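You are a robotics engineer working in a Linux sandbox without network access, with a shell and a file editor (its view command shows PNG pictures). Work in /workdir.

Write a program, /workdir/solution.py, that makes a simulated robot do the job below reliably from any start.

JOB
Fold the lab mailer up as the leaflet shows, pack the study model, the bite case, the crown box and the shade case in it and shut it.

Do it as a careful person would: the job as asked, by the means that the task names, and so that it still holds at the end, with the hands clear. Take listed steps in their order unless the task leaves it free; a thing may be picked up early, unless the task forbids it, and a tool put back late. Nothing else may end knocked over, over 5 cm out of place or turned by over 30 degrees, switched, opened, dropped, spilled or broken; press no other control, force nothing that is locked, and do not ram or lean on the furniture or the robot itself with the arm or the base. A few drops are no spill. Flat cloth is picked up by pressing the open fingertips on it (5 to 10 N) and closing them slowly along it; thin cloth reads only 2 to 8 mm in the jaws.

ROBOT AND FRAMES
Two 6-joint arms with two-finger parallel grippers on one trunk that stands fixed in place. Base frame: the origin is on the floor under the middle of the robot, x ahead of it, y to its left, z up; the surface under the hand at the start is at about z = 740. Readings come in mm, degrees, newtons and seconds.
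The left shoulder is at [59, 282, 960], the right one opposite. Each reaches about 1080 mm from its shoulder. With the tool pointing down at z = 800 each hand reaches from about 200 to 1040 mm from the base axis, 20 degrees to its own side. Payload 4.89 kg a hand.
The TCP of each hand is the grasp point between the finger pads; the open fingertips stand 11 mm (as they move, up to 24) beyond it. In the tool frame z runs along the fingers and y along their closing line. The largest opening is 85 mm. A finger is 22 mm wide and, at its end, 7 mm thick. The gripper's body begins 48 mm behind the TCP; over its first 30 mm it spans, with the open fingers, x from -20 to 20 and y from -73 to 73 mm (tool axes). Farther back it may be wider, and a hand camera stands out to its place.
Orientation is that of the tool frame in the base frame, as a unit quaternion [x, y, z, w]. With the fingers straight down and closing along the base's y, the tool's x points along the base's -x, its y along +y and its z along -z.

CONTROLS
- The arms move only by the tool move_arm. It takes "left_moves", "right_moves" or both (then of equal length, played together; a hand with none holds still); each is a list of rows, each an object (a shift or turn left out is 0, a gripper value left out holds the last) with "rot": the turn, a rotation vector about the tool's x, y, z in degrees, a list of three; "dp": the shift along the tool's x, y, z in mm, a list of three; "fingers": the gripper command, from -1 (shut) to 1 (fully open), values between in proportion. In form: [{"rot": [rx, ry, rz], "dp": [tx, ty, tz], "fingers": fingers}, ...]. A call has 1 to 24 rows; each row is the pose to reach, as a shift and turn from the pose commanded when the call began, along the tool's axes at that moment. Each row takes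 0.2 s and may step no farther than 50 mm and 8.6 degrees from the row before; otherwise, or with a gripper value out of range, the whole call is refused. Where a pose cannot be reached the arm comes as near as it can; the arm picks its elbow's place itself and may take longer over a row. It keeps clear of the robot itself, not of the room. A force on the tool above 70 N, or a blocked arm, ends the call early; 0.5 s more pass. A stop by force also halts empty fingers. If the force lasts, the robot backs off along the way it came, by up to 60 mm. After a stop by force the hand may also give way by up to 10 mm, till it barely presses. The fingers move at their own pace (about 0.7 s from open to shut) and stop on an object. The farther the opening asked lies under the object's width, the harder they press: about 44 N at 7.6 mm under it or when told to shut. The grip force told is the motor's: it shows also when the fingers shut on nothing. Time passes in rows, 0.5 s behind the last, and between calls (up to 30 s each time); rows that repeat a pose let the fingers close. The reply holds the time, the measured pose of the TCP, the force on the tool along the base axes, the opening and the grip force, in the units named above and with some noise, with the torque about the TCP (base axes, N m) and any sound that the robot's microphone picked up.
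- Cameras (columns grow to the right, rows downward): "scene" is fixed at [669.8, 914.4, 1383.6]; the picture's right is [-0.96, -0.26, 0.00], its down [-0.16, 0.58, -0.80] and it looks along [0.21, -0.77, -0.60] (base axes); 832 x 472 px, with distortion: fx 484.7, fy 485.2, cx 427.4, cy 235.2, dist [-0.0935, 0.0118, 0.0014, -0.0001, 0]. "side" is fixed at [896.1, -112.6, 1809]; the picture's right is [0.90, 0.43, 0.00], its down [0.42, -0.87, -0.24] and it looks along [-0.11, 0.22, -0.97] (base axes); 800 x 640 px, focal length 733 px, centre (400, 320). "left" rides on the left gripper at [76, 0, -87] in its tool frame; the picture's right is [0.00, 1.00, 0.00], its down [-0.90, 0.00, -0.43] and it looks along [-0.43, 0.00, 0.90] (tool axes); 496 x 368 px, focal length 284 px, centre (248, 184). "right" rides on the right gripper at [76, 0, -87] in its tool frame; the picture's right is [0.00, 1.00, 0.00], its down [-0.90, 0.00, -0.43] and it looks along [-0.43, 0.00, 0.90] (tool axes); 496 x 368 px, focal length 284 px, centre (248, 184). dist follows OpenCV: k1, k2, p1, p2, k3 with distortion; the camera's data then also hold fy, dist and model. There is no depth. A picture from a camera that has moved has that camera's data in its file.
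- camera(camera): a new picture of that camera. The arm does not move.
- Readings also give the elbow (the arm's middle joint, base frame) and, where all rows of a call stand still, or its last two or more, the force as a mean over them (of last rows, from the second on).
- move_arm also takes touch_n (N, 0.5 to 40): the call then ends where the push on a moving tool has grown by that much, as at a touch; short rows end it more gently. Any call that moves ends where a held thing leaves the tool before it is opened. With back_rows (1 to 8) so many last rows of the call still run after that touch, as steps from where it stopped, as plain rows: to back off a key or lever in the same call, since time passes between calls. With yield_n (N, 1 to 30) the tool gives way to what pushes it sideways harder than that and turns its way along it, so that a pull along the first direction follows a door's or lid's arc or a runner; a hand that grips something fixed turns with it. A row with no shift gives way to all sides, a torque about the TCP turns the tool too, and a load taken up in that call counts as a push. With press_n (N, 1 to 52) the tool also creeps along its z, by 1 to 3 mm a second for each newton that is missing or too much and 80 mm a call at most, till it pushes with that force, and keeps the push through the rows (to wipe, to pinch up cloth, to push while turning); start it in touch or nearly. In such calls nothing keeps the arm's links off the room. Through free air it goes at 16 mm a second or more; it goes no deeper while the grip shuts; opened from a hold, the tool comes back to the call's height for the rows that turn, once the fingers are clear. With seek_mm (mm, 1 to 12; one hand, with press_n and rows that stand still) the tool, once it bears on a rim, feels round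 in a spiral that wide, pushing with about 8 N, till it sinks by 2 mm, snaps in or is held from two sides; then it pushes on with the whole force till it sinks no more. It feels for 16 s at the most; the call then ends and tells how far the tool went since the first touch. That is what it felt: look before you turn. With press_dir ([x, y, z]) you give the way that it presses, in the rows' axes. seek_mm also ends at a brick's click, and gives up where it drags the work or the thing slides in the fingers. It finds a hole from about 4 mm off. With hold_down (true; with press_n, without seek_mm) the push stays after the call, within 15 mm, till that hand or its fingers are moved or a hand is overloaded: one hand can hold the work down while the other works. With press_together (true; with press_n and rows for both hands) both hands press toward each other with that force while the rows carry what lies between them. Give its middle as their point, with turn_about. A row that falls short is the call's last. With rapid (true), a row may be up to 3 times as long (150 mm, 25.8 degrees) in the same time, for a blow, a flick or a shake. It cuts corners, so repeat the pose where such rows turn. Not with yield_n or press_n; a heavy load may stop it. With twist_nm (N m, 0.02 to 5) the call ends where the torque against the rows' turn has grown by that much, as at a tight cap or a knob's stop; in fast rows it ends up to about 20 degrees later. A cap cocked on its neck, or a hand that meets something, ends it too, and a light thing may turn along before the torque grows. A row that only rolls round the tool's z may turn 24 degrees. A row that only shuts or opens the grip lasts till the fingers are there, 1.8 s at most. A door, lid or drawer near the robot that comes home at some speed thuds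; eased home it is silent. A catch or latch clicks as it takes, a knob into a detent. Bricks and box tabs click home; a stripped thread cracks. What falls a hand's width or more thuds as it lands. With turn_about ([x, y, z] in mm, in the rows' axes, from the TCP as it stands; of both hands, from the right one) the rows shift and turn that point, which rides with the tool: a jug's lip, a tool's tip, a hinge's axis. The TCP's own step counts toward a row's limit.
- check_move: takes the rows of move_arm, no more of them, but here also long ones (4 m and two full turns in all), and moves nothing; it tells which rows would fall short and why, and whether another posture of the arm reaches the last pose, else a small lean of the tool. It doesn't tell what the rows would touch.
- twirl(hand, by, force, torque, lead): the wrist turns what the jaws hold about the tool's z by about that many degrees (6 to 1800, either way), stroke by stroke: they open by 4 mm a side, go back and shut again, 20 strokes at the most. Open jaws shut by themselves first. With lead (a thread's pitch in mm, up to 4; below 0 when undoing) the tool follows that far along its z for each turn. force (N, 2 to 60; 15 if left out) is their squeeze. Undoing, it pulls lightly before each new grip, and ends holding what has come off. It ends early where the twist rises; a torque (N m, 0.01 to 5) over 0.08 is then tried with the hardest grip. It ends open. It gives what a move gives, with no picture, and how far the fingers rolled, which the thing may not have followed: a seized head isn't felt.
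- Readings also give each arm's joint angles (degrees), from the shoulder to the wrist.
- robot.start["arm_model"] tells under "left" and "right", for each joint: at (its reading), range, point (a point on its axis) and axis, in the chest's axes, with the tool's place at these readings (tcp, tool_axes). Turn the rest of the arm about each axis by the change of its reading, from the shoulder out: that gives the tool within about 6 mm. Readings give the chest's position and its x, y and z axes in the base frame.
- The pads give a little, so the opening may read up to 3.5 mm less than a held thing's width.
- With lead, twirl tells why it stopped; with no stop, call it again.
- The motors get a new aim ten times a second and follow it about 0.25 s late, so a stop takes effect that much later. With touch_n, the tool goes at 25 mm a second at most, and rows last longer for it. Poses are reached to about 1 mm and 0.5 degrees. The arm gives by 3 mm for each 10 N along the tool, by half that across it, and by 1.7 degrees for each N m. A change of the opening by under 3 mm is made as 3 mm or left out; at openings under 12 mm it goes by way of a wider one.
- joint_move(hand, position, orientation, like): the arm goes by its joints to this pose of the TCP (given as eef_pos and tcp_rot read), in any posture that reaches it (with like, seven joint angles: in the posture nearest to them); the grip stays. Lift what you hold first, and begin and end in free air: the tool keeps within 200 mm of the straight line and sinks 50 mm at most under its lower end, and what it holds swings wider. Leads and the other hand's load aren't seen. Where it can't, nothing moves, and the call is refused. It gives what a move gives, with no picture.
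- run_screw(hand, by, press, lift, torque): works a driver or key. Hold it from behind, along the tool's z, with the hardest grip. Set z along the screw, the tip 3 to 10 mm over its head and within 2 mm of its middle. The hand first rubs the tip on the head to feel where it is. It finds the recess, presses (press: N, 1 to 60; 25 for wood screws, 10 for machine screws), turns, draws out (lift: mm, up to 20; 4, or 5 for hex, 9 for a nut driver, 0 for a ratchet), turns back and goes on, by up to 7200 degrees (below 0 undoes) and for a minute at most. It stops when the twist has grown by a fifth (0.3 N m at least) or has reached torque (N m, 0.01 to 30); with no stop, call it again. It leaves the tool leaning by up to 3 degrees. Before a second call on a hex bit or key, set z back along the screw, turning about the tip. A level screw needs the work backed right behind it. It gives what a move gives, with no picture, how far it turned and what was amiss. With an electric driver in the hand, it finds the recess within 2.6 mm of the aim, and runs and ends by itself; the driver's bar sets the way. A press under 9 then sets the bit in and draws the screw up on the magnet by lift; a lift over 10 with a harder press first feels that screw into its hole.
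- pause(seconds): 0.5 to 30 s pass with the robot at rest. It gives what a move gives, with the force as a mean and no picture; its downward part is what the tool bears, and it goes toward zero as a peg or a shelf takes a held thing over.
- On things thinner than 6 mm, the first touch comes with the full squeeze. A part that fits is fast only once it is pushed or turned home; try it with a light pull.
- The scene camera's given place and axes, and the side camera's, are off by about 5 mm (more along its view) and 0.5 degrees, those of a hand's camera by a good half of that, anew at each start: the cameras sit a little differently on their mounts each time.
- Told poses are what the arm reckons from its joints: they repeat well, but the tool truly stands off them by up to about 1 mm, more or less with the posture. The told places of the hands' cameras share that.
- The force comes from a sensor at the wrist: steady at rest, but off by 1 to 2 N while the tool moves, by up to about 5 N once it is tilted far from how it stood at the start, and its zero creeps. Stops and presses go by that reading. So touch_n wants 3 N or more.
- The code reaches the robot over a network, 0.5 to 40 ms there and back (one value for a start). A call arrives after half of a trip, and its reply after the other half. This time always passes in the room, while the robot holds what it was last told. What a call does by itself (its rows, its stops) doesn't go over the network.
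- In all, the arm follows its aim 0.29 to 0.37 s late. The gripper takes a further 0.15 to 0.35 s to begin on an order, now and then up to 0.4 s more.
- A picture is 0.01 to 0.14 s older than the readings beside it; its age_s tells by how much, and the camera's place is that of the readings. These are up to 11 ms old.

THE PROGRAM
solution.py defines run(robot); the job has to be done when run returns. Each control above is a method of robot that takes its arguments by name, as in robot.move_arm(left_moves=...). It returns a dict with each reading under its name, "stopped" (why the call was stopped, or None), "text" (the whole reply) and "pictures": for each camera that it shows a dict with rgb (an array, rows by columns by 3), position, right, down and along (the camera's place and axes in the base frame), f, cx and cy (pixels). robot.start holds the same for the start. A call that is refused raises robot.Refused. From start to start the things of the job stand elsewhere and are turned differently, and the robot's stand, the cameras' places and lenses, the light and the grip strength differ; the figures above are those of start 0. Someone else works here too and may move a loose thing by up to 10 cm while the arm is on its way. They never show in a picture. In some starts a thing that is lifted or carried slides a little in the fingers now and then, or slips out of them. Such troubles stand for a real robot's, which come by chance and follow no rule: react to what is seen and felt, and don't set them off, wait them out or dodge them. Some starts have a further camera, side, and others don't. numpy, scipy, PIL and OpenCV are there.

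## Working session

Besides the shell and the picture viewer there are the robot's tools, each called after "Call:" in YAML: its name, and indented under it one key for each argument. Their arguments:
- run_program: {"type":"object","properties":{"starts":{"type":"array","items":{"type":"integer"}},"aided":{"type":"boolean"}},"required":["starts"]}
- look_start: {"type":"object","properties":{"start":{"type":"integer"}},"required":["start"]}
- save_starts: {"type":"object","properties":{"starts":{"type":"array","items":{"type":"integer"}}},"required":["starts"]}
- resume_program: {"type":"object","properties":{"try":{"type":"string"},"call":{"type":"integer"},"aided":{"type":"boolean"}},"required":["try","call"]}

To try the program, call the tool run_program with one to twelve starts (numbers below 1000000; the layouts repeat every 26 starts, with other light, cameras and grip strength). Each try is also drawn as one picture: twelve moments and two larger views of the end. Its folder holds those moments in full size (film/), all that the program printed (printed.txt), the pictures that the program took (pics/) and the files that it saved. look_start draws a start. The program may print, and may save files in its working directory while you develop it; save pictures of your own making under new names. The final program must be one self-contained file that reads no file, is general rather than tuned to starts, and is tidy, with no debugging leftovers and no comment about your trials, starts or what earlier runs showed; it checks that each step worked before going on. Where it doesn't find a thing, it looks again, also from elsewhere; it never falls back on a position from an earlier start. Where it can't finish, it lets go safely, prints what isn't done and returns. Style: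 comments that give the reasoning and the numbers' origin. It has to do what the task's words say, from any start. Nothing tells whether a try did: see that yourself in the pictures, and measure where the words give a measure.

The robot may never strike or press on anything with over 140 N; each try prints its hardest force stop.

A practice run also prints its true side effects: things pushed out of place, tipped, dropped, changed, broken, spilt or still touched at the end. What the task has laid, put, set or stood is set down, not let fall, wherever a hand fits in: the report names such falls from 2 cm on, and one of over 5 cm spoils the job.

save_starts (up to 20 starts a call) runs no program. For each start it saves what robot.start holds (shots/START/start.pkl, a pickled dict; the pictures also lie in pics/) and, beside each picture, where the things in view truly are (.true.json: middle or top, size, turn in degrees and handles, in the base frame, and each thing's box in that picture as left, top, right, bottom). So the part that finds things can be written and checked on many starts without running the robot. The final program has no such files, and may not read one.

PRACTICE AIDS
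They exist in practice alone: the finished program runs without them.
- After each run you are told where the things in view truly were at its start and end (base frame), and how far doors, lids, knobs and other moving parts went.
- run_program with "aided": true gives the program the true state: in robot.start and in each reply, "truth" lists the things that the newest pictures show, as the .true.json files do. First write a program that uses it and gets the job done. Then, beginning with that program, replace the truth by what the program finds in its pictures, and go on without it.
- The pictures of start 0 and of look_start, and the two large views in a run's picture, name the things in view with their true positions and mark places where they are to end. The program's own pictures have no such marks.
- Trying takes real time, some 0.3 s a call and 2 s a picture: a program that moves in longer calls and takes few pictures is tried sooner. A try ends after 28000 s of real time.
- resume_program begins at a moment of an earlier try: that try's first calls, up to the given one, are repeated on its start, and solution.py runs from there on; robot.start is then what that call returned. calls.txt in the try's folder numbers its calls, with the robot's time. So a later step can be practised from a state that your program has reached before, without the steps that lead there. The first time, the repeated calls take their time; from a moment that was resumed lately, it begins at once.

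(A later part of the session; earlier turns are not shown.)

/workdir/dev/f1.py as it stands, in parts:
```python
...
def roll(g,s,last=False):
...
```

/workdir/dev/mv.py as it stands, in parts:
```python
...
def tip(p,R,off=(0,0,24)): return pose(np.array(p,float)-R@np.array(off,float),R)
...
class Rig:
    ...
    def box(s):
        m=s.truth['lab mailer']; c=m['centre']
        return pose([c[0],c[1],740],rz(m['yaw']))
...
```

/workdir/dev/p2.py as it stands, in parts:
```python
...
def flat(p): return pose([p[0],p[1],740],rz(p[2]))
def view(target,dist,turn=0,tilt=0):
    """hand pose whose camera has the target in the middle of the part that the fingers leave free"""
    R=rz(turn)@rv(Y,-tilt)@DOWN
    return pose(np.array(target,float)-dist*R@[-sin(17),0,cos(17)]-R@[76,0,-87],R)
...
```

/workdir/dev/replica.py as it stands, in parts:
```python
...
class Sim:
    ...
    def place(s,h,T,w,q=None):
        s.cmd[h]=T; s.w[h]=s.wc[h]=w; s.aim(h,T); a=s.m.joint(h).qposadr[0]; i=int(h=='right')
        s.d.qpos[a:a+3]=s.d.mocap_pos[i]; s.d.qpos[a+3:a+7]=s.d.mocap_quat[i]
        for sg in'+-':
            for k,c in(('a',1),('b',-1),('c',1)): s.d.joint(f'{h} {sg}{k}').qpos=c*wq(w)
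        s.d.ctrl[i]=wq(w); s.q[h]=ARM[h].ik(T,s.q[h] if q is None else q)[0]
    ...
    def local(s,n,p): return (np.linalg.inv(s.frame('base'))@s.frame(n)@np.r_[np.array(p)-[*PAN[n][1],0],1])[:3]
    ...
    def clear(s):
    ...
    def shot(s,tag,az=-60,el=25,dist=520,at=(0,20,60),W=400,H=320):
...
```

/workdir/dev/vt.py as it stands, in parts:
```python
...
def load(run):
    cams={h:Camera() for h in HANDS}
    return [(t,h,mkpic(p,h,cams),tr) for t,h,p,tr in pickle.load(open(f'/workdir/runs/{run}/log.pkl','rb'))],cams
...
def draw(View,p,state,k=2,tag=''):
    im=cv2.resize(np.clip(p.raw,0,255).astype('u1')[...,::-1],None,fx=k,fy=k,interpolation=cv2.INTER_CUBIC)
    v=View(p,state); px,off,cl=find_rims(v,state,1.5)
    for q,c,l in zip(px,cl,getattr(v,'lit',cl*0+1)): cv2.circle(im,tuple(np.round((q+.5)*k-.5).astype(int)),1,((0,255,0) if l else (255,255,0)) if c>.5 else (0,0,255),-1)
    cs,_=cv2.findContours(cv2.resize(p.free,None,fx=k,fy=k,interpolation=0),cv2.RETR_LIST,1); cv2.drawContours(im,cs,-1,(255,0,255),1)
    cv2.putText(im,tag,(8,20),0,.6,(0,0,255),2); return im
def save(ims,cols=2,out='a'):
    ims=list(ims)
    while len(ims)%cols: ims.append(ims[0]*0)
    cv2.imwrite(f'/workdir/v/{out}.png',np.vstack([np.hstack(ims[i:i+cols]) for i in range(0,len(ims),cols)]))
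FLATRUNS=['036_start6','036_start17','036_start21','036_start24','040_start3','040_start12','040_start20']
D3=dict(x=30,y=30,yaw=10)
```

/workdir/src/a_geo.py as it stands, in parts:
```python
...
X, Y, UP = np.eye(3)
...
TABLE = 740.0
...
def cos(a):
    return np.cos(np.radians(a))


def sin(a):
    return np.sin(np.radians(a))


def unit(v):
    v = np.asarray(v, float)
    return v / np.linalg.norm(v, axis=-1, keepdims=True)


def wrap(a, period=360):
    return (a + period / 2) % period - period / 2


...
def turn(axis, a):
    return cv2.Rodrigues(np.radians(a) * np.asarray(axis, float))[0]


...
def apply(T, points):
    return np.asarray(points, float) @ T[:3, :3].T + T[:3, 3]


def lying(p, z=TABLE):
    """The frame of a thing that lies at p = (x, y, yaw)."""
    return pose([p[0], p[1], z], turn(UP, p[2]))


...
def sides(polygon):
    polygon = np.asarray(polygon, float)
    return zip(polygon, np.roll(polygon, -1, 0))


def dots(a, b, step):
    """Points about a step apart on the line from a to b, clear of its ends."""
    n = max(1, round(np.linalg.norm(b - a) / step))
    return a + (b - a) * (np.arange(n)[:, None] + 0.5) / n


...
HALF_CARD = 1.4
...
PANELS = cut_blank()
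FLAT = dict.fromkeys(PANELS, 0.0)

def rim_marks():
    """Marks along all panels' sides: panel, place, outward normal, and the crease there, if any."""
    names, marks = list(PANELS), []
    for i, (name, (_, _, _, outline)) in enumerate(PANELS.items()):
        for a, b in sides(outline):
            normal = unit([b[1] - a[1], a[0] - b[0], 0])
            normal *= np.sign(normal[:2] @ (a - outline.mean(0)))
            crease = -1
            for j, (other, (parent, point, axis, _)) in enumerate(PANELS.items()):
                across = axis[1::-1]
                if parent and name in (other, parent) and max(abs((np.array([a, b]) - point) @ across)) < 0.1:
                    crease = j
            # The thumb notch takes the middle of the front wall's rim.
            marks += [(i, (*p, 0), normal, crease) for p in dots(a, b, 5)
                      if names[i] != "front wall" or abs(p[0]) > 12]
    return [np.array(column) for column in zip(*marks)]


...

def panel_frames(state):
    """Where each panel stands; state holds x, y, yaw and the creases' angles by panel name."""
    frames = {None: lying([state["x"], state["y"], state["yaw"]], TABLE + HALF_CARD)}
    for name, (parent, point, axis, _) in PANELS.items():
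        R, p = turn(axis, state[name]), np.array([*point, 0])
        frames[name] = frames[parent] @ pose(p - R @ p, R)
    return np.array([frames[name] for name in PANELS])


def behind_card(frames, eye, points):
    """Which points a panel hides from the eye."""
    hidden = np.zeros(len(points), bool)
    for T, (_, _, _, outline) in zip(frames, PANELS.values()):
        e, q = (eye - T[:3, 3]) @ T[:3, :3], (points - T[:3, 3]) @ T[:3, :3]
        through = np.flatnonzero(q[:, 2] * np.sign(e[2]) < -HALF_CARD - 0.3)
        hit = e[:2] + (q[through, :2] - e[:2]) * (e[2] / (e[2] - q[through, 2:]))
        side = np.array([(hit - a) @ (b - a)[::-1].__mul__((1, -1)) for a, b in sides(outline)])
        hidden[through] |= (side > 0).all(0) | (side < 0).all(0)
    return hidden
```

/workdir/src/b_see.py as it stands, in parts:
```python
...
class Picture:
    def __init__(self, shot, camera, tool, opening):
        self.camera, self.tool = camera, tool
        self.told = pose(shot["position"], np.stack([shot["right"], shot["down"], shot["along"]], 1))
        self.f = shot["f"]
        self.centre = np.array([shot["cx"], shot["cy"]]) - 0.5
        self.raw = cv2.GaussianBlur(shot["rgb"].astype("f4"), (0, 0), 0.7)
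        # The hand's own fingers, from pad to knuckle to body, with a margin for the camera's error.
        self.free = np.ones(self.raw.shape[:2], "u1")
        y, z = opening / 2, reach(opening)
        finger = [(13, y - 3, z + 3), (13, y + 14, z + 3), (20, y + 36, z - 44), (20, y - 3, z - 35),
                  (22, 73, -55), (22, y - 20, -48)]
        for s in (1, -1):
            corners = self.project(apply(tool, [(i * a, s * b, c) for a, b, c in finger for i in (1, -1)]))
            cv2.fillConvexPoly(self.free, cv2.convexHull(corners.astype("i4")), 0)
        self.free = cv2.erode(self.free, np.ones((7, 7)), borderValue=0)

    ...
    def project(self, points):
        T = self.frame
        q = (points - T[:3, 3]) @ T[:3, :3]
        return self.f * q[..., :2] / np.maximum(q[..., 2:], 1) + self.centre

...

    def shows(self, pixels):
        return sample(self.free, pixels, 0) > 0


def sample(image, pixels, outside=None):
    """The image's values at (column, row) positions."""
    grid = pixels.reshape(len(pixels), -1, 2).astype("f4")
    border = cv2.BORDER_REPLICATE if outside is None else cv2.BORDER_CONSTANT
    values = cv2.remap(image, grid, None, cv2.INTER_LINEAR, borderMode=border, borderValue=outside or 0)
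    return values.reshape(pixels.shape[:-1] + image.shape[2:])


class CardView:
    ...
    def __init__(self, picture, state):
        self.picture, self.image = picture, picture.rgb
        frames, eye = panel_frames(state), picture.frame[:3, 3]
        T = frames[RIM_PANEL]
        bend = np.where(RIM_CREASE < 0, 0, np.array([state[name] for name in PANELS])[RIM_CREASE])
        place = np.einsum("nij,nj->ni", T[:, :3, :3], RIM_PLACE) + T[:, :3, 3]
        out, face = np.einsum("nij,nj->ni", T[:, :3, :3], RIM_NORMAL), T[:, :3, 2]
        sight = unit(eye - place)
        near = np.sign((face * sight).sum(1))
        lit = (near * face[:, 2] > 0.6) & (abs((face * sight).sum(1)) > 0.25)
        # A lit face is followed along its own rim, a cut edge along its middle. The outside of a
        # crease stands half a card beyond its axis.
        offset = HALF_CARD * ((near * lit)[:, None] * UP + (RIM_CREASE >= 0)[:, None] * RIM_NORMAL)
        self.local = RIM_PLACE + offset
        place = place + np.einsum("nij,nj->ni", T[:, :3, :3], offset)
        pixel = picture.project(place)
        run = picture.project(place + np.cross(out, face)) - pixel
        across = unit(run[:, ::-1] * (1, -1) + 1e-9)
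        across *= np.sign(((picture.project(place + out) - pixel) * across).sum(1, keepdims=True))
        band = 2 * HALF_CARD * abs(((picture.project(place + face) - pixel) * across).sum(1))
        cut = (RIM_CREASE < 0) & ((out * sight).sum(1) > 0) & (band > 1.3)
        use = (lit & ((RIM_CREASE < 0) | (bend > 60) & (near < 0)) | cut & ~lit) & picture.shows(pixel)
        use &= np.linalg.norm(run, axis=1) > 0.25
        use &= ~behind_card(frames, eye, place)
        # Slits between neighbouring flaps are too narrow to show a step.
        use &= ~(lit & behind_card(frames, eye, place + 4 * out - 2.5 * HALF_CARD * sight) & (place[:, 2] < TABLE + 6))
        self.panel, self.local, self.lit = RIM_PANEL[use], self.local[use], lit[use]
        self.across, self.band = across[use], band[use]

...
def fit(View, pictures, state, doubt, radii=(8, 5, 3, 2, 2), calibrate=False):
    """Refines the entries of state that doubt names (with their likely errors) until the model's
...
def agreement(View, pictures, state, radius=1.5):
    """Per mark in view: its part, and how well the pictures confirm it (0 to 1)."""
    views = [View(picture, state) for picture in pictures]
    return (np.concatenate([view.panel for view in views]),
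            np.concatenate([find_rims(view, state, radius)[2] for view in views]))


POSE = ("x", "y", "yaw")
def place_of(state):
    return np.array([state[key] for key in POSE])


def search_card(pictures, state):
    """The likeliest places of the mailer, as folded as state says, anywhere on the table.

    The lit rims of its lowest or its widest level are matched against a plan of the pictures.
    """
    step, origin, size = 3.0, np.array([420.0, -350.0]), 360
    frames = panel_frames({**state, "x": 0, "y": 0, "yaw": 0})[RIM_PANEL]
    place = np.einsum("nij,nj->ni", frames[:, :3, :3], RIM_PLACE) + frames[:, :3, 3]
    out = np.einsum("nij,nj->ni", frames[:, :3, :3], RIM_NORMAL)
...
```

View /workdir/v/a.png

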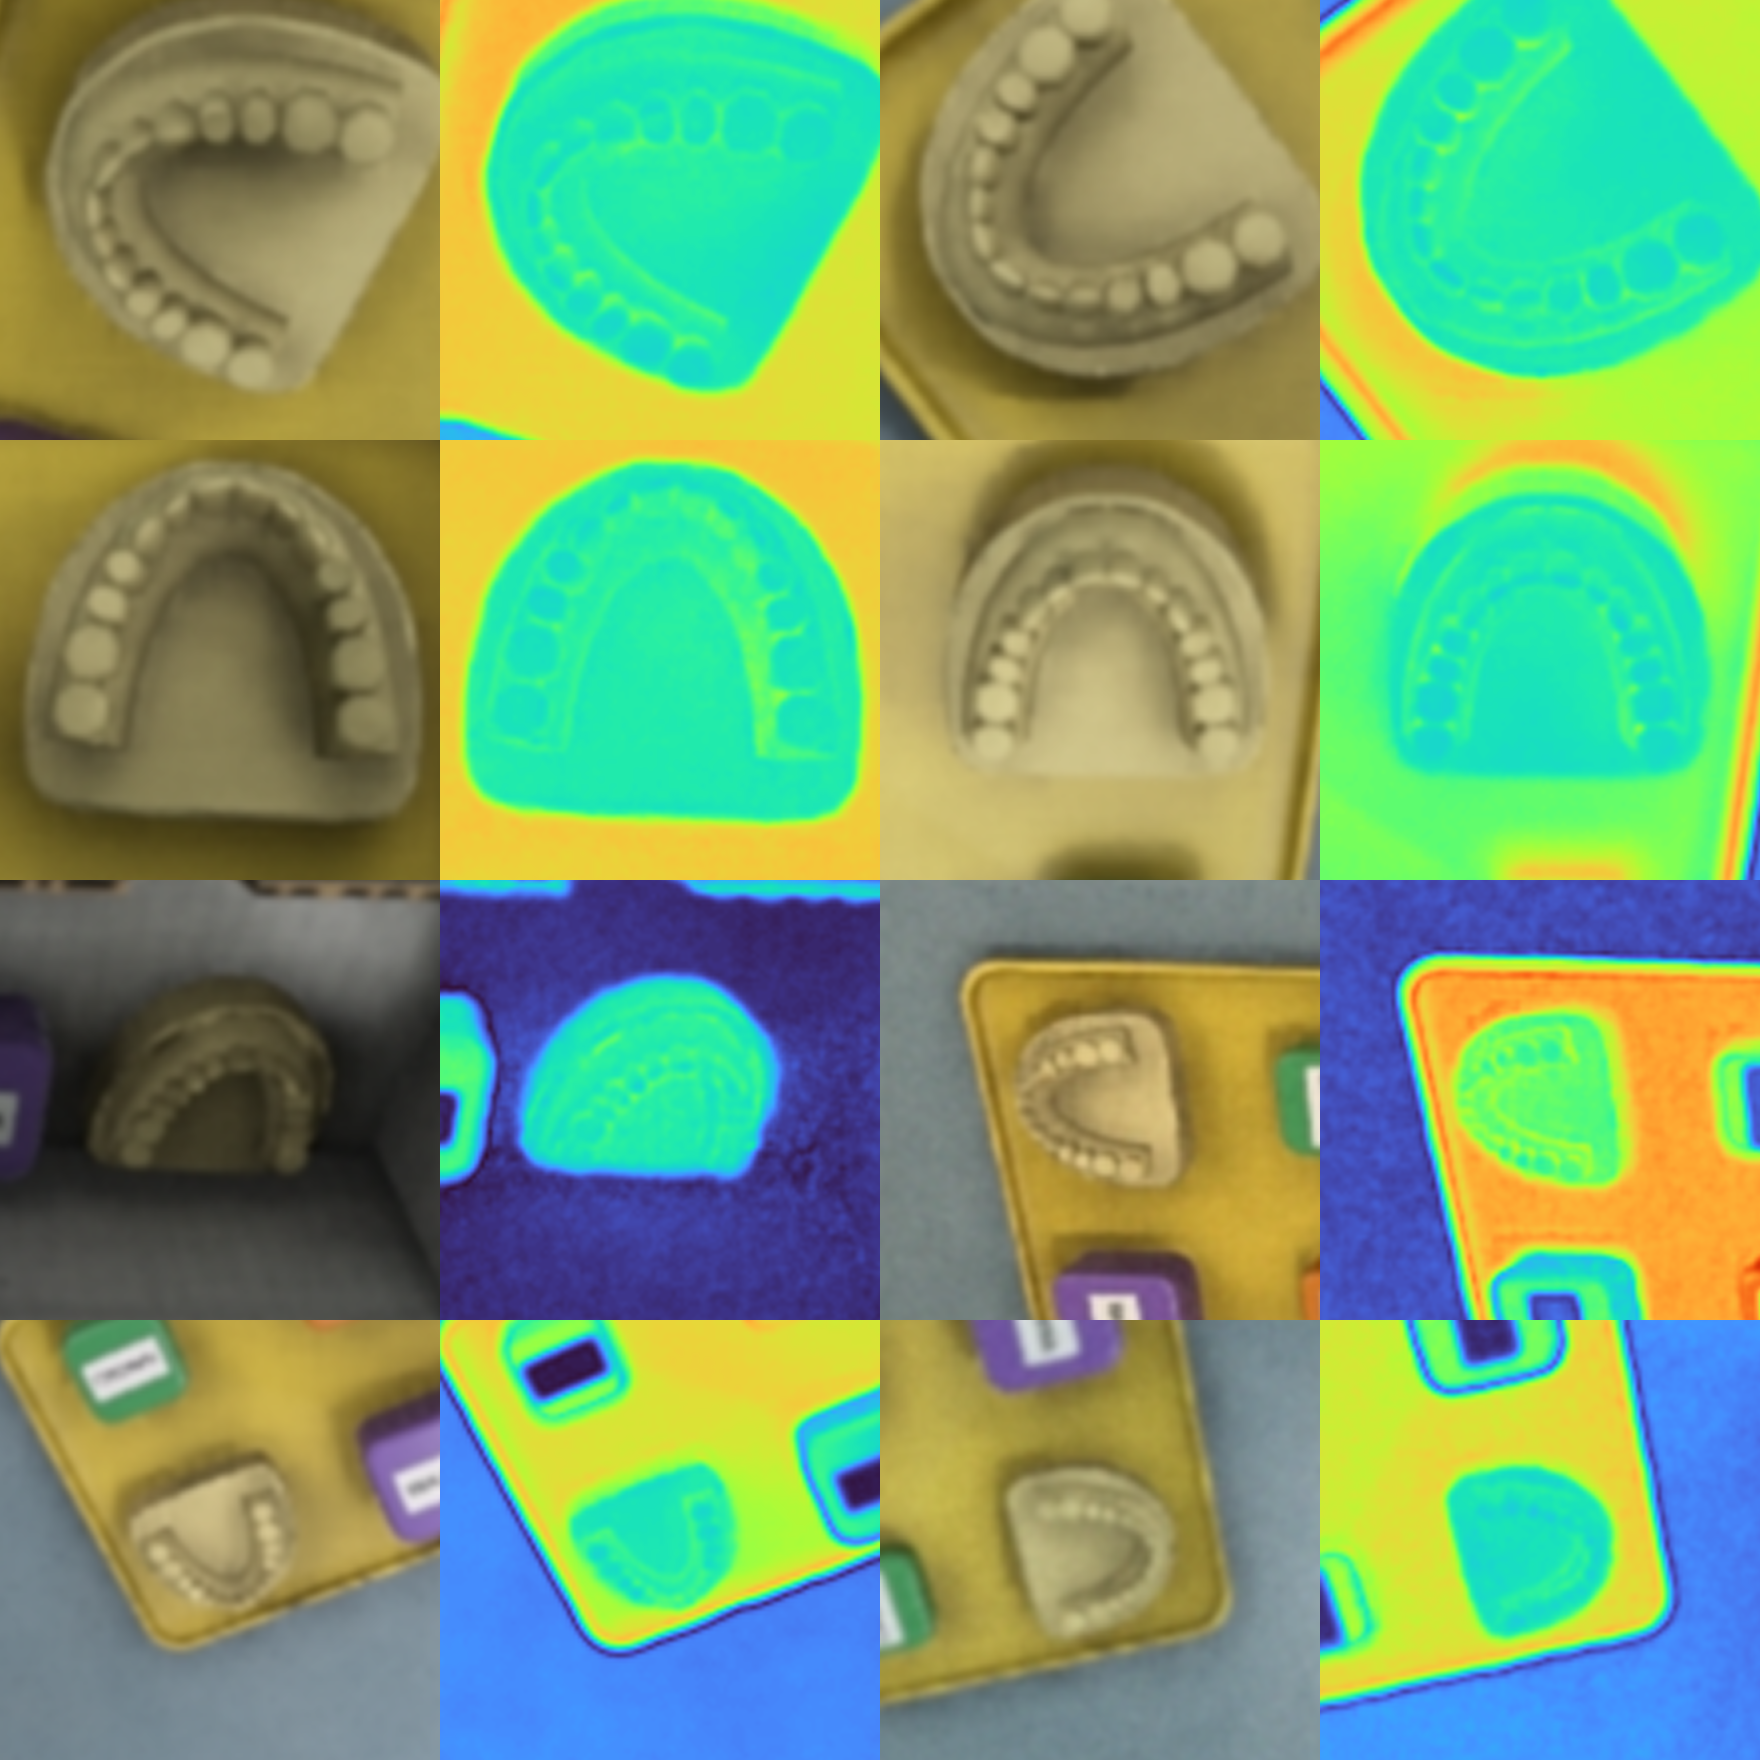

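```bash
cd /workdir; python - <<'E'
s=open('src/a_geo.py').read()
a=s.index('def rim_marks():'); b=s.index('def panel_frames')
s=s[:a]+'''def inside(outline, points):
    side = np.array([(points - a) @ ((b - a)[::-1] * (1, -1)) for a, b in sides(outline)])
    return (side > 0).all(0) | (side < 0).all(0)


def rim_marks():
    """Marks along all panels' sides: the panel, the place, the outward normal, the crease that
    runs there, and the panel that lies across a slit from it in the flat blank (-1 for none)."""
    marks = []
    for i, (name, (_, _, _, outline)) in enumerate(PANELS.items()):
        for a, b in sides(outline):
            normal = unit([b[1] - a[1], a[0] - b[0], 0])
            normal *= np.sign(normal[:2] @ (a - outline.mean(0)))
            places, crease = dots(a, b, 5), -1
            beside = np.full(len(places), -1)
            for j, (other, (parent, point, axis, shape)) in enumerate(PANELS.items()):
                beside[inside(shape, places + 5 * normal[:2])] = j
                if parent and name in (other, parent) and np.allclose(([a, b] - np.array(point)) @ axis[1::-1], 0):
                    crease = j
            # The thumb notch takes the middle of the front wall's rim.
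            marks += [(i, (*p, 0), normal, crease, j) for p, j in zip(places, beside)
                      if name != "front wall" or abs(p[0]) > 12]
    return [np.array(column) for column in zip(*marks)]


RIM_PANEL, RIM_PLACE, RIM_NORMAL, RIM_CREASE, RIM_BESIDE = rim_marks()


'''+s[b:]
s=s.replace('''        side = np.array([(hit - a) @ (b - a)[::-1].__mul__((1, -1)) for a, b in sides(outline)])
        hidden[through] |= (side > 0).all(0) | (side < 0).all(0)
''','''        hidden[through] |= inside(outline, hit)
''')
s+='''

# ------------------------------------------------------------------ the things

def case_shape(length, width, height):
    """Points round a case: corners of 7 mm radius, the edges of lid and bottom eased by 2 mm."""
    return np.array([((length / 2 - 7) * np.sign(cos(a)) + r * cos(a), (width / 2 - 7) * np.sign(sin(a)) + r * sin(a), z)
                     for a in np.arange(0.1, 360, 22.47) for r, z in ((5, 0), (7, 3), (7, height - 3), (5, height))])


def model_shape():
    """Points round the study model's lit parts: the top of its D-shaped plinth, and the teeth."""
    half = [(29 * cos(a) ** 0.92, 12 - 38 * sin(a), 12) for a in range(0, 90, 12)]
    half += [(22 + 7 * cos(a), 19 + 7 * sin(a), 12) for a in range(0, 91, 30)]
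    half += [(24, 14, 24), (24, 7, 24), (20, -4, 24), (13, -14, 24), (5, -19, 24)]
    return np.array([(s * x, y, z) for x, y, z in half for s in (1, -1)])


class Thing:
    """size: length, width and height. colour: hue, and the range of its saturation. period: the
    turn after which it looks the same. spot: its place in the box.

    The jaws close along its length, grip_y from its middle, on faces that are face_top high, with
    the fingertips' lowest corner at tip. In the box the wrist leans to the front by lean, so that
    the hand clears the upright lid, and toward the middle by tilt, so that it clears the side wall.
    """

    def __init__(self, size, colour, period, spot, grip, slant, shape=None):
        self.size, self.colour, self.period, self.spot = size, colour, period, spot
        (self.grip_y, self.face_top, self.tip), (self.lean, self.tilt) = grip, slant
        self.shape = case_shape(*size) if shape is None else shape


# The wide things go to the back first, the narrow ones in front of them.
THINGS = {
    "study model": Thing((58, 52, 26), (47, 0.22, 0.31), 360, (-37, 21), (11, 13, 3.5), (18, 11), model_shape()),
    "bite case": Thing((56, 44, 24), (268, 0.18, 0.7), 180, (39, 25), (0, 24, 8), (20, 8)),
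    "shade case": Thing((56, 26, 18), (20, 0.3, 0.9), 180, (-32, -26), (0, 18, 5), (6, 6)),
    "crown box": Thing((36, 36, 20), (143, 0.2, 0.8), 90, (39, -21), (0, 20, 6), (6, 5)),
}
'''
open('src/a_geo.py','w').write(s)
s=open('src/b_see.py').read()
s=s.replace("        use &= ~(lit & behind_card(frames, eye, place + 4 * out - 2.5 * HALF_CARD * sight) & (place[:, 2] < TABLE + 6))\n",
"        use &= (RIM_BESIDE < 0) | (abs((frames[RIM_BESIDE, :3, 2] * face).sum(1)) < 0.95) | ~lit\n")
s=s.replace("""        finger = [(13, y - 3, z + 3), (13, y + 14, z + 3), (20, y + 36, z - 44), (20, y - 3, z - 35),
                  (22, 73, -55), (22, y - 20, -48)]""","""        finger = [(13, y - 2, z + 2), (13, y + 10, z + 2), (13, y - 2, z - 38), (17, y + 30, z - 44),
                  (20, 73, -60), (20, y - 12, -48)]""")
s=s.replace('''    def shows(self, pixels):
        return sample(self.free, pixels, 0) > 0
''','''    def shows(self, pixels):
        return sample(self.free, pixels, 0) > 0

    def unlike(self, colour):
        """How far each pixel lies from a colour in the plane of hue and saturation, which shade leaves alone."""
        hue, low, high = colour
        rgb = self.rgb
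        chroma = rgb @ np.exp(1j * np.radians([0, 120, 240]) - 1j * np.radians(hue)) / (rgb.max(2) + 0.04)
        return abs(chroma - np.clip(chroma.real, low, high)).astype("f4")
''')
open('src/b_see.py','w').write(s)
E
cat > dev/v3.py <<'E'
exec(open('/workdir/dev/vt.py').read())
def calib(run):
    L,cams=load(run); P=[l[2] for l in L[:6]]
    s=fit(CardView,P,search_card(P[:2],FLAT),D3,(12,10,8,5,3,2,2),True); learn_white(P,s); return L,cams,s
def learn_white(P,state):
    spots=apply(lying(place_of(state),TABLE+2.8),[(x,y,0) for x in range(-80,81,20) for y in range(-100,261,20)])
    for cam in {p.camera for p in P}:
        v=np.concatenate([sample(p.raw,px)[p.shows(px)] for p in P if p.camera is cam for px in [p.project(spots)]])
        cam.white=np.percentile(v,70,axis=0)
if __name__=='__main__':
  for run in FLATRUNS:
    L,cams,s=calib(run); print(run,cams['left'].white,cams['right'].white)
    for n in list(THINGS)+['tray']:
        o=[]
        for t,h,p,tr in L[:6]:
            k='bite case' if n=='tray' else n
            if k not in tr or h=='left': continue
            m=tr[k]; T=lying([*m['centre'][:2],m['yaw']],746); sz=THINGS[k].size
            pts=[(0,10,12),(0,18,12),(10,20,12)] if n=='study model' else [(s*(sz[0]/2+12),0,0) for s in(1,-1)] if n=='tray' else [(s*(sz[0]/2-8),t*(sz[1]/2-3.5),sz[2]) for s in(1,-1) for t in(1,-1)]
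            px=p.project(apply(T,pts)); ok=p.shows(px)
            if not ok.all(): continue
            rgb=sample(p.rgb,px); c=(rgb@np.exp(1j*np.radians([0,120,240]))/(rgb.max(1)+.04)).mean(); o.append('%.0f/%.2f'%(np.degrees(np.angle(c))%360,abs(c)))
        print('    ',n,*o,end='')
    print()
E
python dev/v3.py
```

```text
036_start6 [222.18 220.77 212.53] [172.85 178.4  176.04]
     study model 50/0.30     bite case 264/0.35 284/0.21     shade case 30/0.61 30/0.58     crown box 127/0.38     tray 49/0.48 49/0.54
036_start17 [203.66 215.27 214.59] [204.78 193.65 177.46]
     study model 49/0.30     bite case 266/0.36     shade case 30/0.63     crown box 129/0.38     tray 33/0.25
036_start21 [209.15 213.64 207.17] [213.61 214.58 205.96]
     study model 49/0.30     bite case 273/0.28     shade case     crown box 121/0.35     tray 47/0.39
036_start24 [205.6  206.9  202.35] [196.56 197.7  191.48]
     study model 50/0.30 49/0.30     bite case 265/0.34     shade case 29/0.59     crown box 128/0.38     tray 42/0.32
040_start3 [207.53 209.81 204.94] [228.29 225.79 224.15]
     study model 49/0.29 49/0.29     bite case 268/0.24 269/0.33     shade case 28/0.48 29/0.62     crown box 122/0.37     tray 48/0.39 19/0.13
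040_start12 [229.39 227.54 221.52] [196.28 207.3  209.85]
     study model 49/0.29     bite case 269/0.31     shade case 28/0.55 32/0.60     crown box 128/0.35     tray 24/0.18
040_start20 [205.57 210.95 203.27] [213.25 222.   216.45]
     study model 49/0.30 49/0.30     bite case 265/0.34 278/0.25     shade case 29/0.61 30/0.57     crown box 131/0.37     tray 49/0.45 48/0.50
```

```bash
cd /workdir; sed -i 's/(47, 0.22, 0.31)/(49, 0.25, 0.31)/; s/(268, 0.18, 0.7)/(270, 0.17, 0.5)/; s/(20, 0.3, 0.9)/(28, 0.28, 0.8)/; s/(143, 0.2, 0.8)/(127, 0.17, 0.5)/' src/a_geo.py
python - <<'E'
s=open('src/b_see.py').read()
a=s.index('def search_card')
s=s[:a]+'''def plan_grid(step, z, x=(420, 1250), y=(-520, 720)):
    """Points at height z all over the table, indexed [y, x]."""
    xs, ys = np.meshgrid(np.arange(*x, step), np.arange(*y, step))
    return np.dstack([xs, ys, np.full(xs.shape, z)])


def plan(pictures, feature, grid):
    """The mean of a feature over the pictures that show each point of a grid, else NaN."""
    total, count = np.zeros((2, *grid.shape[:2]))
    for picture in pictures:
        pixels = picture.project(grid)
        seen = picture.shows(pixels)
        total += seen * sample(feature(picture), pixels)
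        count += seen
    return np.where(count > 0, total / np.maximum(count, 1), np.nan)


def search_card(pictures, state):
    """The mailer's likeliest place anywhere on the table, by the rims that still lie flat."""
    frames = panel_frames({**state, "x": 0, "y": 0, "yaw": 0})[RIM_PANEL]
    place = np.einsum("nij,nj->ni", frames[:, :3, :3], RIM_PLACE) + frames[:, :3, 3]
    use = (RIM_CREASE < 0) & (RIM_BESIDE < 0) & (place[:, 2] < TABLE + 3) & (frames[:, 2, 2] > 0.9)
    step = 3
    grid = plan_grid(step, TABLE + 2 * HALF_CARD)
    slopes = 0
    for picture in pictures:
        slope = np.nan_to_num(np.gradient(cv2.GaussianBlur(plan([picture], lambda p: p.rgb[..., 0], grid), (5, 5), 1)))
        slopes = slopes + slope[::-1] / (np.hypot(*slope) + 0.03)
    spectra = np.fft.rfft2([cv2.GaussianBlur(s / np.maximum(1, np.hypot(*slopes)), (0, 0), 1.2) for s in slopes], (420, 280))
    found = []
    for yaw in range(-180, 180, 2):
        R = turn(UP, yaw)
        column, row, _ = np.round(place[use] @ R.T / step).astype(int).T
        stencil = np.zeros((2, 420, 280))
        stencil[:, row, column] = -(RIM_NORMAL[use] @ R.T).T[:2]
        match = np.fft.irfft2((spectra * np.fft.rfft2(stencil).conj()).sum(0))[:grid.shape[0], :grid.shape[1]]
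        found.append((match.max(), *grid.reshape(-1, 3)[match.argmax(), :2], yaw))
    return {**state, **dict(zip(POSE, max(found)[1:]))}


def learn_white(pictures, state):
    """The flat blank is the white that all colours are measured against."""
    spots = apply(lying(place_of(state)), [(x, y, 0) for x in range(-80, 81, 20) for y in range(-100, 261, 20)])
    for camera in {picture.camera for picture in pictures}:
        seen = [(p, p.project(spots)) for p in pictures if p.camera is camera]
        camera.white = np.percentile(np.concatenate([sample(p.raw, at)[p.shows(at)] for p, at in seen]), 70, axis=0)


def find_edge(pictures):
    """x of the table's front edge, where the blue top gives way to the floor; None if not seen.

    From in front of the edge its blue face would pass for the top, so only looks from above count.
    """
    grid = plan_grid(1, TABLE, (450, 750), (-200, 600))[::4]
    steps = []
    for picture in pictures:
        blue = plan([picture], lambda p: (p.rgb[..., 2] - p.rgb[..., 0]) / (p.rgb[..., 2] + 0.1), grid)
        step = np.full(blue.shape, np.nan)
        step[:, 2:-2] = blue[:, 4:] - blue[:, :-4]
        steps.append(np.where(grid[..., 0] < picture.frame[0, 3], step, np.nan))
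    steps = np.concatenate(steps).T
    rise = np.array([np.nanmedian(s) if np.isfinite(s).sum() > 40 else 0 for s in steps])
    return grid[0, rise.argmax(), 0] if rise.max() > 0.06 else None


YELLOW = (49, 0.4, 0.9)


def find_tray(pictures):
    """The tray's middle, yaw and half sizes, or None if it isn't wholly in view."""
    step = 2
    grid = plan_grid(step, TABLE + 8, y=(-480, 720))
    yellow = (plan(pictures, lambda p: p.unlike(YELLOW), grid) < 0.09).astype("u1")
    outlines, _ = cv2.findContours(yellow, cv2.RETR_EXTERNAL, cv2.CHAIN_APPROX_SIMPLE)
    if not outlines:
        return None
    middle, size, yaw = cv2.minAreaRect(max(outlines, key=lambda o: cv2.contourArea(cv2.convexHull(o))))
    if min(size) * step < 135:
        return None
    return np.array([*(grid[0, 0, :2] + step * np.array(middle)), yaw, *(step * np.array(size) / 2)])


class ThingView:
    """The outline that a picture should show of a thing: its colour ends there."""

    def __init__(self, picture, state):
        thing = THINGS[state["name"]]
        self.picture, self.image = picture, picture.unlike(thing.colour)
        self.local = thing.shape
        hull = thing.shape[cv2.convexHull(self.pixels(state).astype("f4"), returnPoints=False)[:, 0]]
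        self.local = np.concatenate([dots(a, b, 3) for a, b in sides(hull)])
        pixel = self.pixels(state)
        across = unit((np.roll(pixel, 1, 0) - np.roll(pixel, -1, 0))[:, ::-1] * (1, -1) + 1e-9)
        across *= np.sign(((pixel - pixel.mean(0)) * across).sum(1, keepdims=True))
        use = picture.shows(pixel)
        if "box" in state:
            use &= ~behind_card(panel_frames(state["box"]), picture.frame[:3, 3], apply(self.frame(state), self.local))
        self.local, self.across, self.panel = self.local[use], across[use], np.zeros(use.sum(), int)

    @staticmethod
    def frame(state):
        return lying(place_of(state), state["z"])

    def pixels(self, state):
        return self.picture.project(apply(self.frame(state), self.local))

    def contrast(self, pixels):
        gap = 1.5 * self.across[:, None]
        inner, outer = sample(self.image, pixels - gap), sample(self.image, pixels + gap)
        return outer - inner - np.maximum(0, inner - 0.25)


def score(View, pictures, state, radius=1.5):
    """The share of a model's marks that the pictures confirm; few marks in view count against it."""
    return (lambda clear: clear.sum() / (len(clear) + 5))(agreement(View, pictures, state, radius)[1])


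def search_thing(pictures, name, z, **known):
    """The best match for a thing that stands at height z anywhere in view, with its score."""
    thing, step = THINGS[name], 2
    grid = plan_grid(step, z + thing.shape[:, 2].mean(), y=(-480, 720))
    like = np.nan_to_num(np.clip(1.5 - plan(pictures, lambda p: p.unlike(thing.colour), grid) / 0.06, 0, 1))
    # A blob of the thing's size that stands out from its surroundings.
    radius = np.sqrt(thing.size[0] * thing.size[1]) / 2 / step
    blob = cv2.GaussianBlur(like, (0, 0), 0.7 * radius) - 0.7 * cv2.GaussianBlur(like, (0, 0), 1.6 * radius)
    best = (0, None)
    for _ in range(3):
        row, column = np.unravel_index(blob.argmax(), blob.shape)
        if blob[row, column] < 0.08 or best[0] > 0.8:
            break
        cv2.circle(blob, (column, row), int(2 * radius), 0, -1)
        for yaw in range(0, thing.period, 30):
            state = dict(known, name=name, x=grid[row, column, 0], y=grid[row, column, 1], z=z, yaw=yaw)
            state = fit(ThingView, pictures, state, dict(x=10, y=10, yaw=25), (8, 6, 4, 3, 2))
            best = max(best, (score(ThingView, pictures, state, 2), state), key=lambda pair: pair[0])
    return best
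'''
s=s.replace('''        self.raw = cv2.GaussianBlur(shot["rgb"].astype("f4"), (0, 0), 0.7)
''','''        self.raw = cv2.GaussianBlur(shot["rgb"].astype("f4"), (0, 0), 0.7)
        self.maps = {}
''')
s=s.replace('''        hue, low, high = colour
        rgb = self.rgb
        chroma = rgb @ np.exp(1j * np.radians([0, 120, 240]) - 1j * np.radians(hue)) / (rgb.max(2) + 0.04)
        return abs(chroma - np.clip(chroma.real, low, high)).astype("f4")
''','''        if colour not in self.maps:
            rgb, (hue, low, high) = self.rgb, colour
            chroma = rgb @ np.exp(1j * np.radians(np.array([0, 120, 240]) - hue)) / (rgb.max(2) + 0.04)
            self.maps[colour] = abs(chroma - np.clip(chroma.real, low, high)).astype("f4")
        return self.maps[colour]
''')
open('src/b_see.py','w').write(s)
E
cat >> dev/vt.py <<'E'
def calib(run):
    L,cams=load(run); P=[l[2] for l in L[:6]]
    s=fit(CardView,P,search_card(P[:2],FLAT),D3,(12,10,8,5,3,2,2),True); learn_white(P,s); return L,cams,s
def zoom(im,p,c,k,r=45):
    q=(p.project(np.array(c,float))*k).astype(int); im=cv2.copyMakeBorder(im,*[900]*4,0); return im[q[1]+900-r*k:q[1]+900+r*k,q[0]+900-r*k:q[0]+900+r*k]
E
cat > dev/v3.py <<'E'
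exec(open('/workdir/dev/vt.py').read())
ims=[]
for run in FLATRUNS:
    L,cams,s=calib(run); P=[l[2] for l in L[:6]]; tr=L[5][3]; t=time.time()
    print(run,'edge',find_edge(P),[find_edge([p]) for p in P],'tray',find_tray(P),find_tray(P[1:2]),tr.get('yellow job tray',{}).get('centre'),tr['bite case']['yaw']%90,'%.1f'%(time.time()-t))
    for n,th in THINGS.items():
        t=time.time(); q,st=search_thing([P[1]],n,746.); m=tr[n]
        if st is None: print('   ',n,'none'); continue
        d=place_of(st)-[*m['centre'][:2],m['yaw']]; d[2]=wrap(d[2],th.period); print('   ',n,'%.2f'%q,d,'%.1f'%(time.time()-t),end='')
        ims.append(zoom(draw(ThingView,P[1],st,3),P[1],m['centre'],3,38))
    print()
save(ims,8)
E
python dev/v3.py
```

```text
036_start6 edge 621.0 [np.float64(621.0), np.float64(620.0), np.float64(621.0), np.float64(621.0), np.float64(622.0), np.float64(620.0)] tray [ 746.22 -204.77   13.57   85.31   75.76] [ 746.64 -205.18   13.13   85.41   75.18] [747.0, -205.0, 745.0] 13.0 0.2
    study model 0.86 [-0.26  1.92  7.12] 0.1    bite case 0.94 [-0.96  0.45  0.87] 0.1    shade case 0.92 [-0.95 -0.08 -1.16] 0.1    crown box 0.92 [ 1.71 -0.81 -0.8 ] 0.1
036_start17 edge 572.0 [None, None, np.float64(571.0), np.float64(572.0), np.float64(572.0), np.float64(569.0)] tray [ 807.83 -314.04   88.24   76.19   86.25] [ 808.15 -314.3    88.15   75.86   85.92] [809.0, -313.0, 745.0] 88.0 0.2
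    study model 0.88 [-0.95 -2.01 -3.6 ] 0.1    bite case 0.94 [-0.34 -1.5  -1.12] 0.1    shade case 0.92 [-0.36 -0.93  0.02] 0.1    crown box 0.92 [ 0.28 -1.19 -2.25] 0.1
036_start21 edge 621.0 [np.float64(620.0), np.float64(622.0), np.float64(621.0), np.float64(622.0), np.float64(623.0), np.float64(621.0)] tray [ 893.89 -250.13   22.62   85.54   76.08] [ 894.4  -250.86   22.52   85.71   75.3 ] [895.0, -251.0, 745.0] 23.0 0.2
    study model 0.84 [-0.71  1.45 -8.2 ] 0.1    bite case 0.94 [ 0.49  0.2  -1.59] 0.1    shade case 0.92 [-0.95  0.46 -2.74] 0.1    crown box 0.81 [ 3.58 -2.36 -4.16] 0.0
036_start24 edge 620.0 [np.float64(619.0), np.float64(620.0), np.float64(622.0), np.float64(620.0), np.float64(621.0), np.float64(621.0)] tray [ 868.3  -187.06   15.95   86.26   76.37] [ 868.36 -187.75   15.95   86.13   75.41] [868.0, -187.0, 745.0] 15.0 0.2
    study model 0.92 [ 0.17  0.72 -4.59] 0.1    bite case 0.94 [ 1.35 -0.35  2.3 ] 0.1    shade case 0.92 [ 1.4  -0.78  0.78] 0.1    crown box 0.92 [ 2.43 -0.46 -4.51] 0.1
040_start3 edge 571.0 [None, None, np.float64(571.0), np.float64(571.0), np.float64(572.0), np.float64(570.0)] tray [ 796.94 -116.66   24.44   75.73   85.41] [ 797.01 -117.2    24.62   75.72   84.92] [798.0, -116.0, 745.0] 25.0 0.2
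    study model 0.71 [ 1.73  1.   -0.93] 0.1    bite case 0.94 [ 0.72  0.2  -3.5 ] 0.1    shade case 0.92 [-0.17  0.07 -1.18] 0.1    crown box 0.90 [-0.65 -0.88 -4.06] 0.0
040_start12 edge 572.0 [None, None, np.float64(572.0), np.float64(571.0), np.float64(572.0), np.float64(569.0)] tray [ 823.   -156.     26.57   84.97   75.58] [ 823.8  -156.6    26.57   85.42   74.68] [824.0, -156.0, 745.0] 27.0 0.2
    study model 0.86 [ 0.64  0.27 -2.55] 0.1    bite case 0.94 [ 1.12  0.13 -0.64] 0.1    shade case 0.89 [0.17 0.58 0.45] 0.1    crown box 0.92 [-0.45  0.65 -0.23] 0.1
040_start20 edge 571.0 [None, None, np.float64(572.0), np.float64(571.0), np.float64(573.0), np.float64(571.0)] tray [ 709.17 -150.72    1.74   85.29   75.75] [ 709.23 -151.44    1.59   85.38   75.17] [709.0, -151.0, 745.0] 2.0 0.2
    study model 0.89 [ 0.32 -0.73  0.52] 0.1    bite case 0.94 [ 0.12  0.02 -1.48] 0.1    shade case 0.91 [ 0.42 -0.29  0.07] 0.1    crown box 0.85 [ 2.87 -1.46  0.64] 0.0
```

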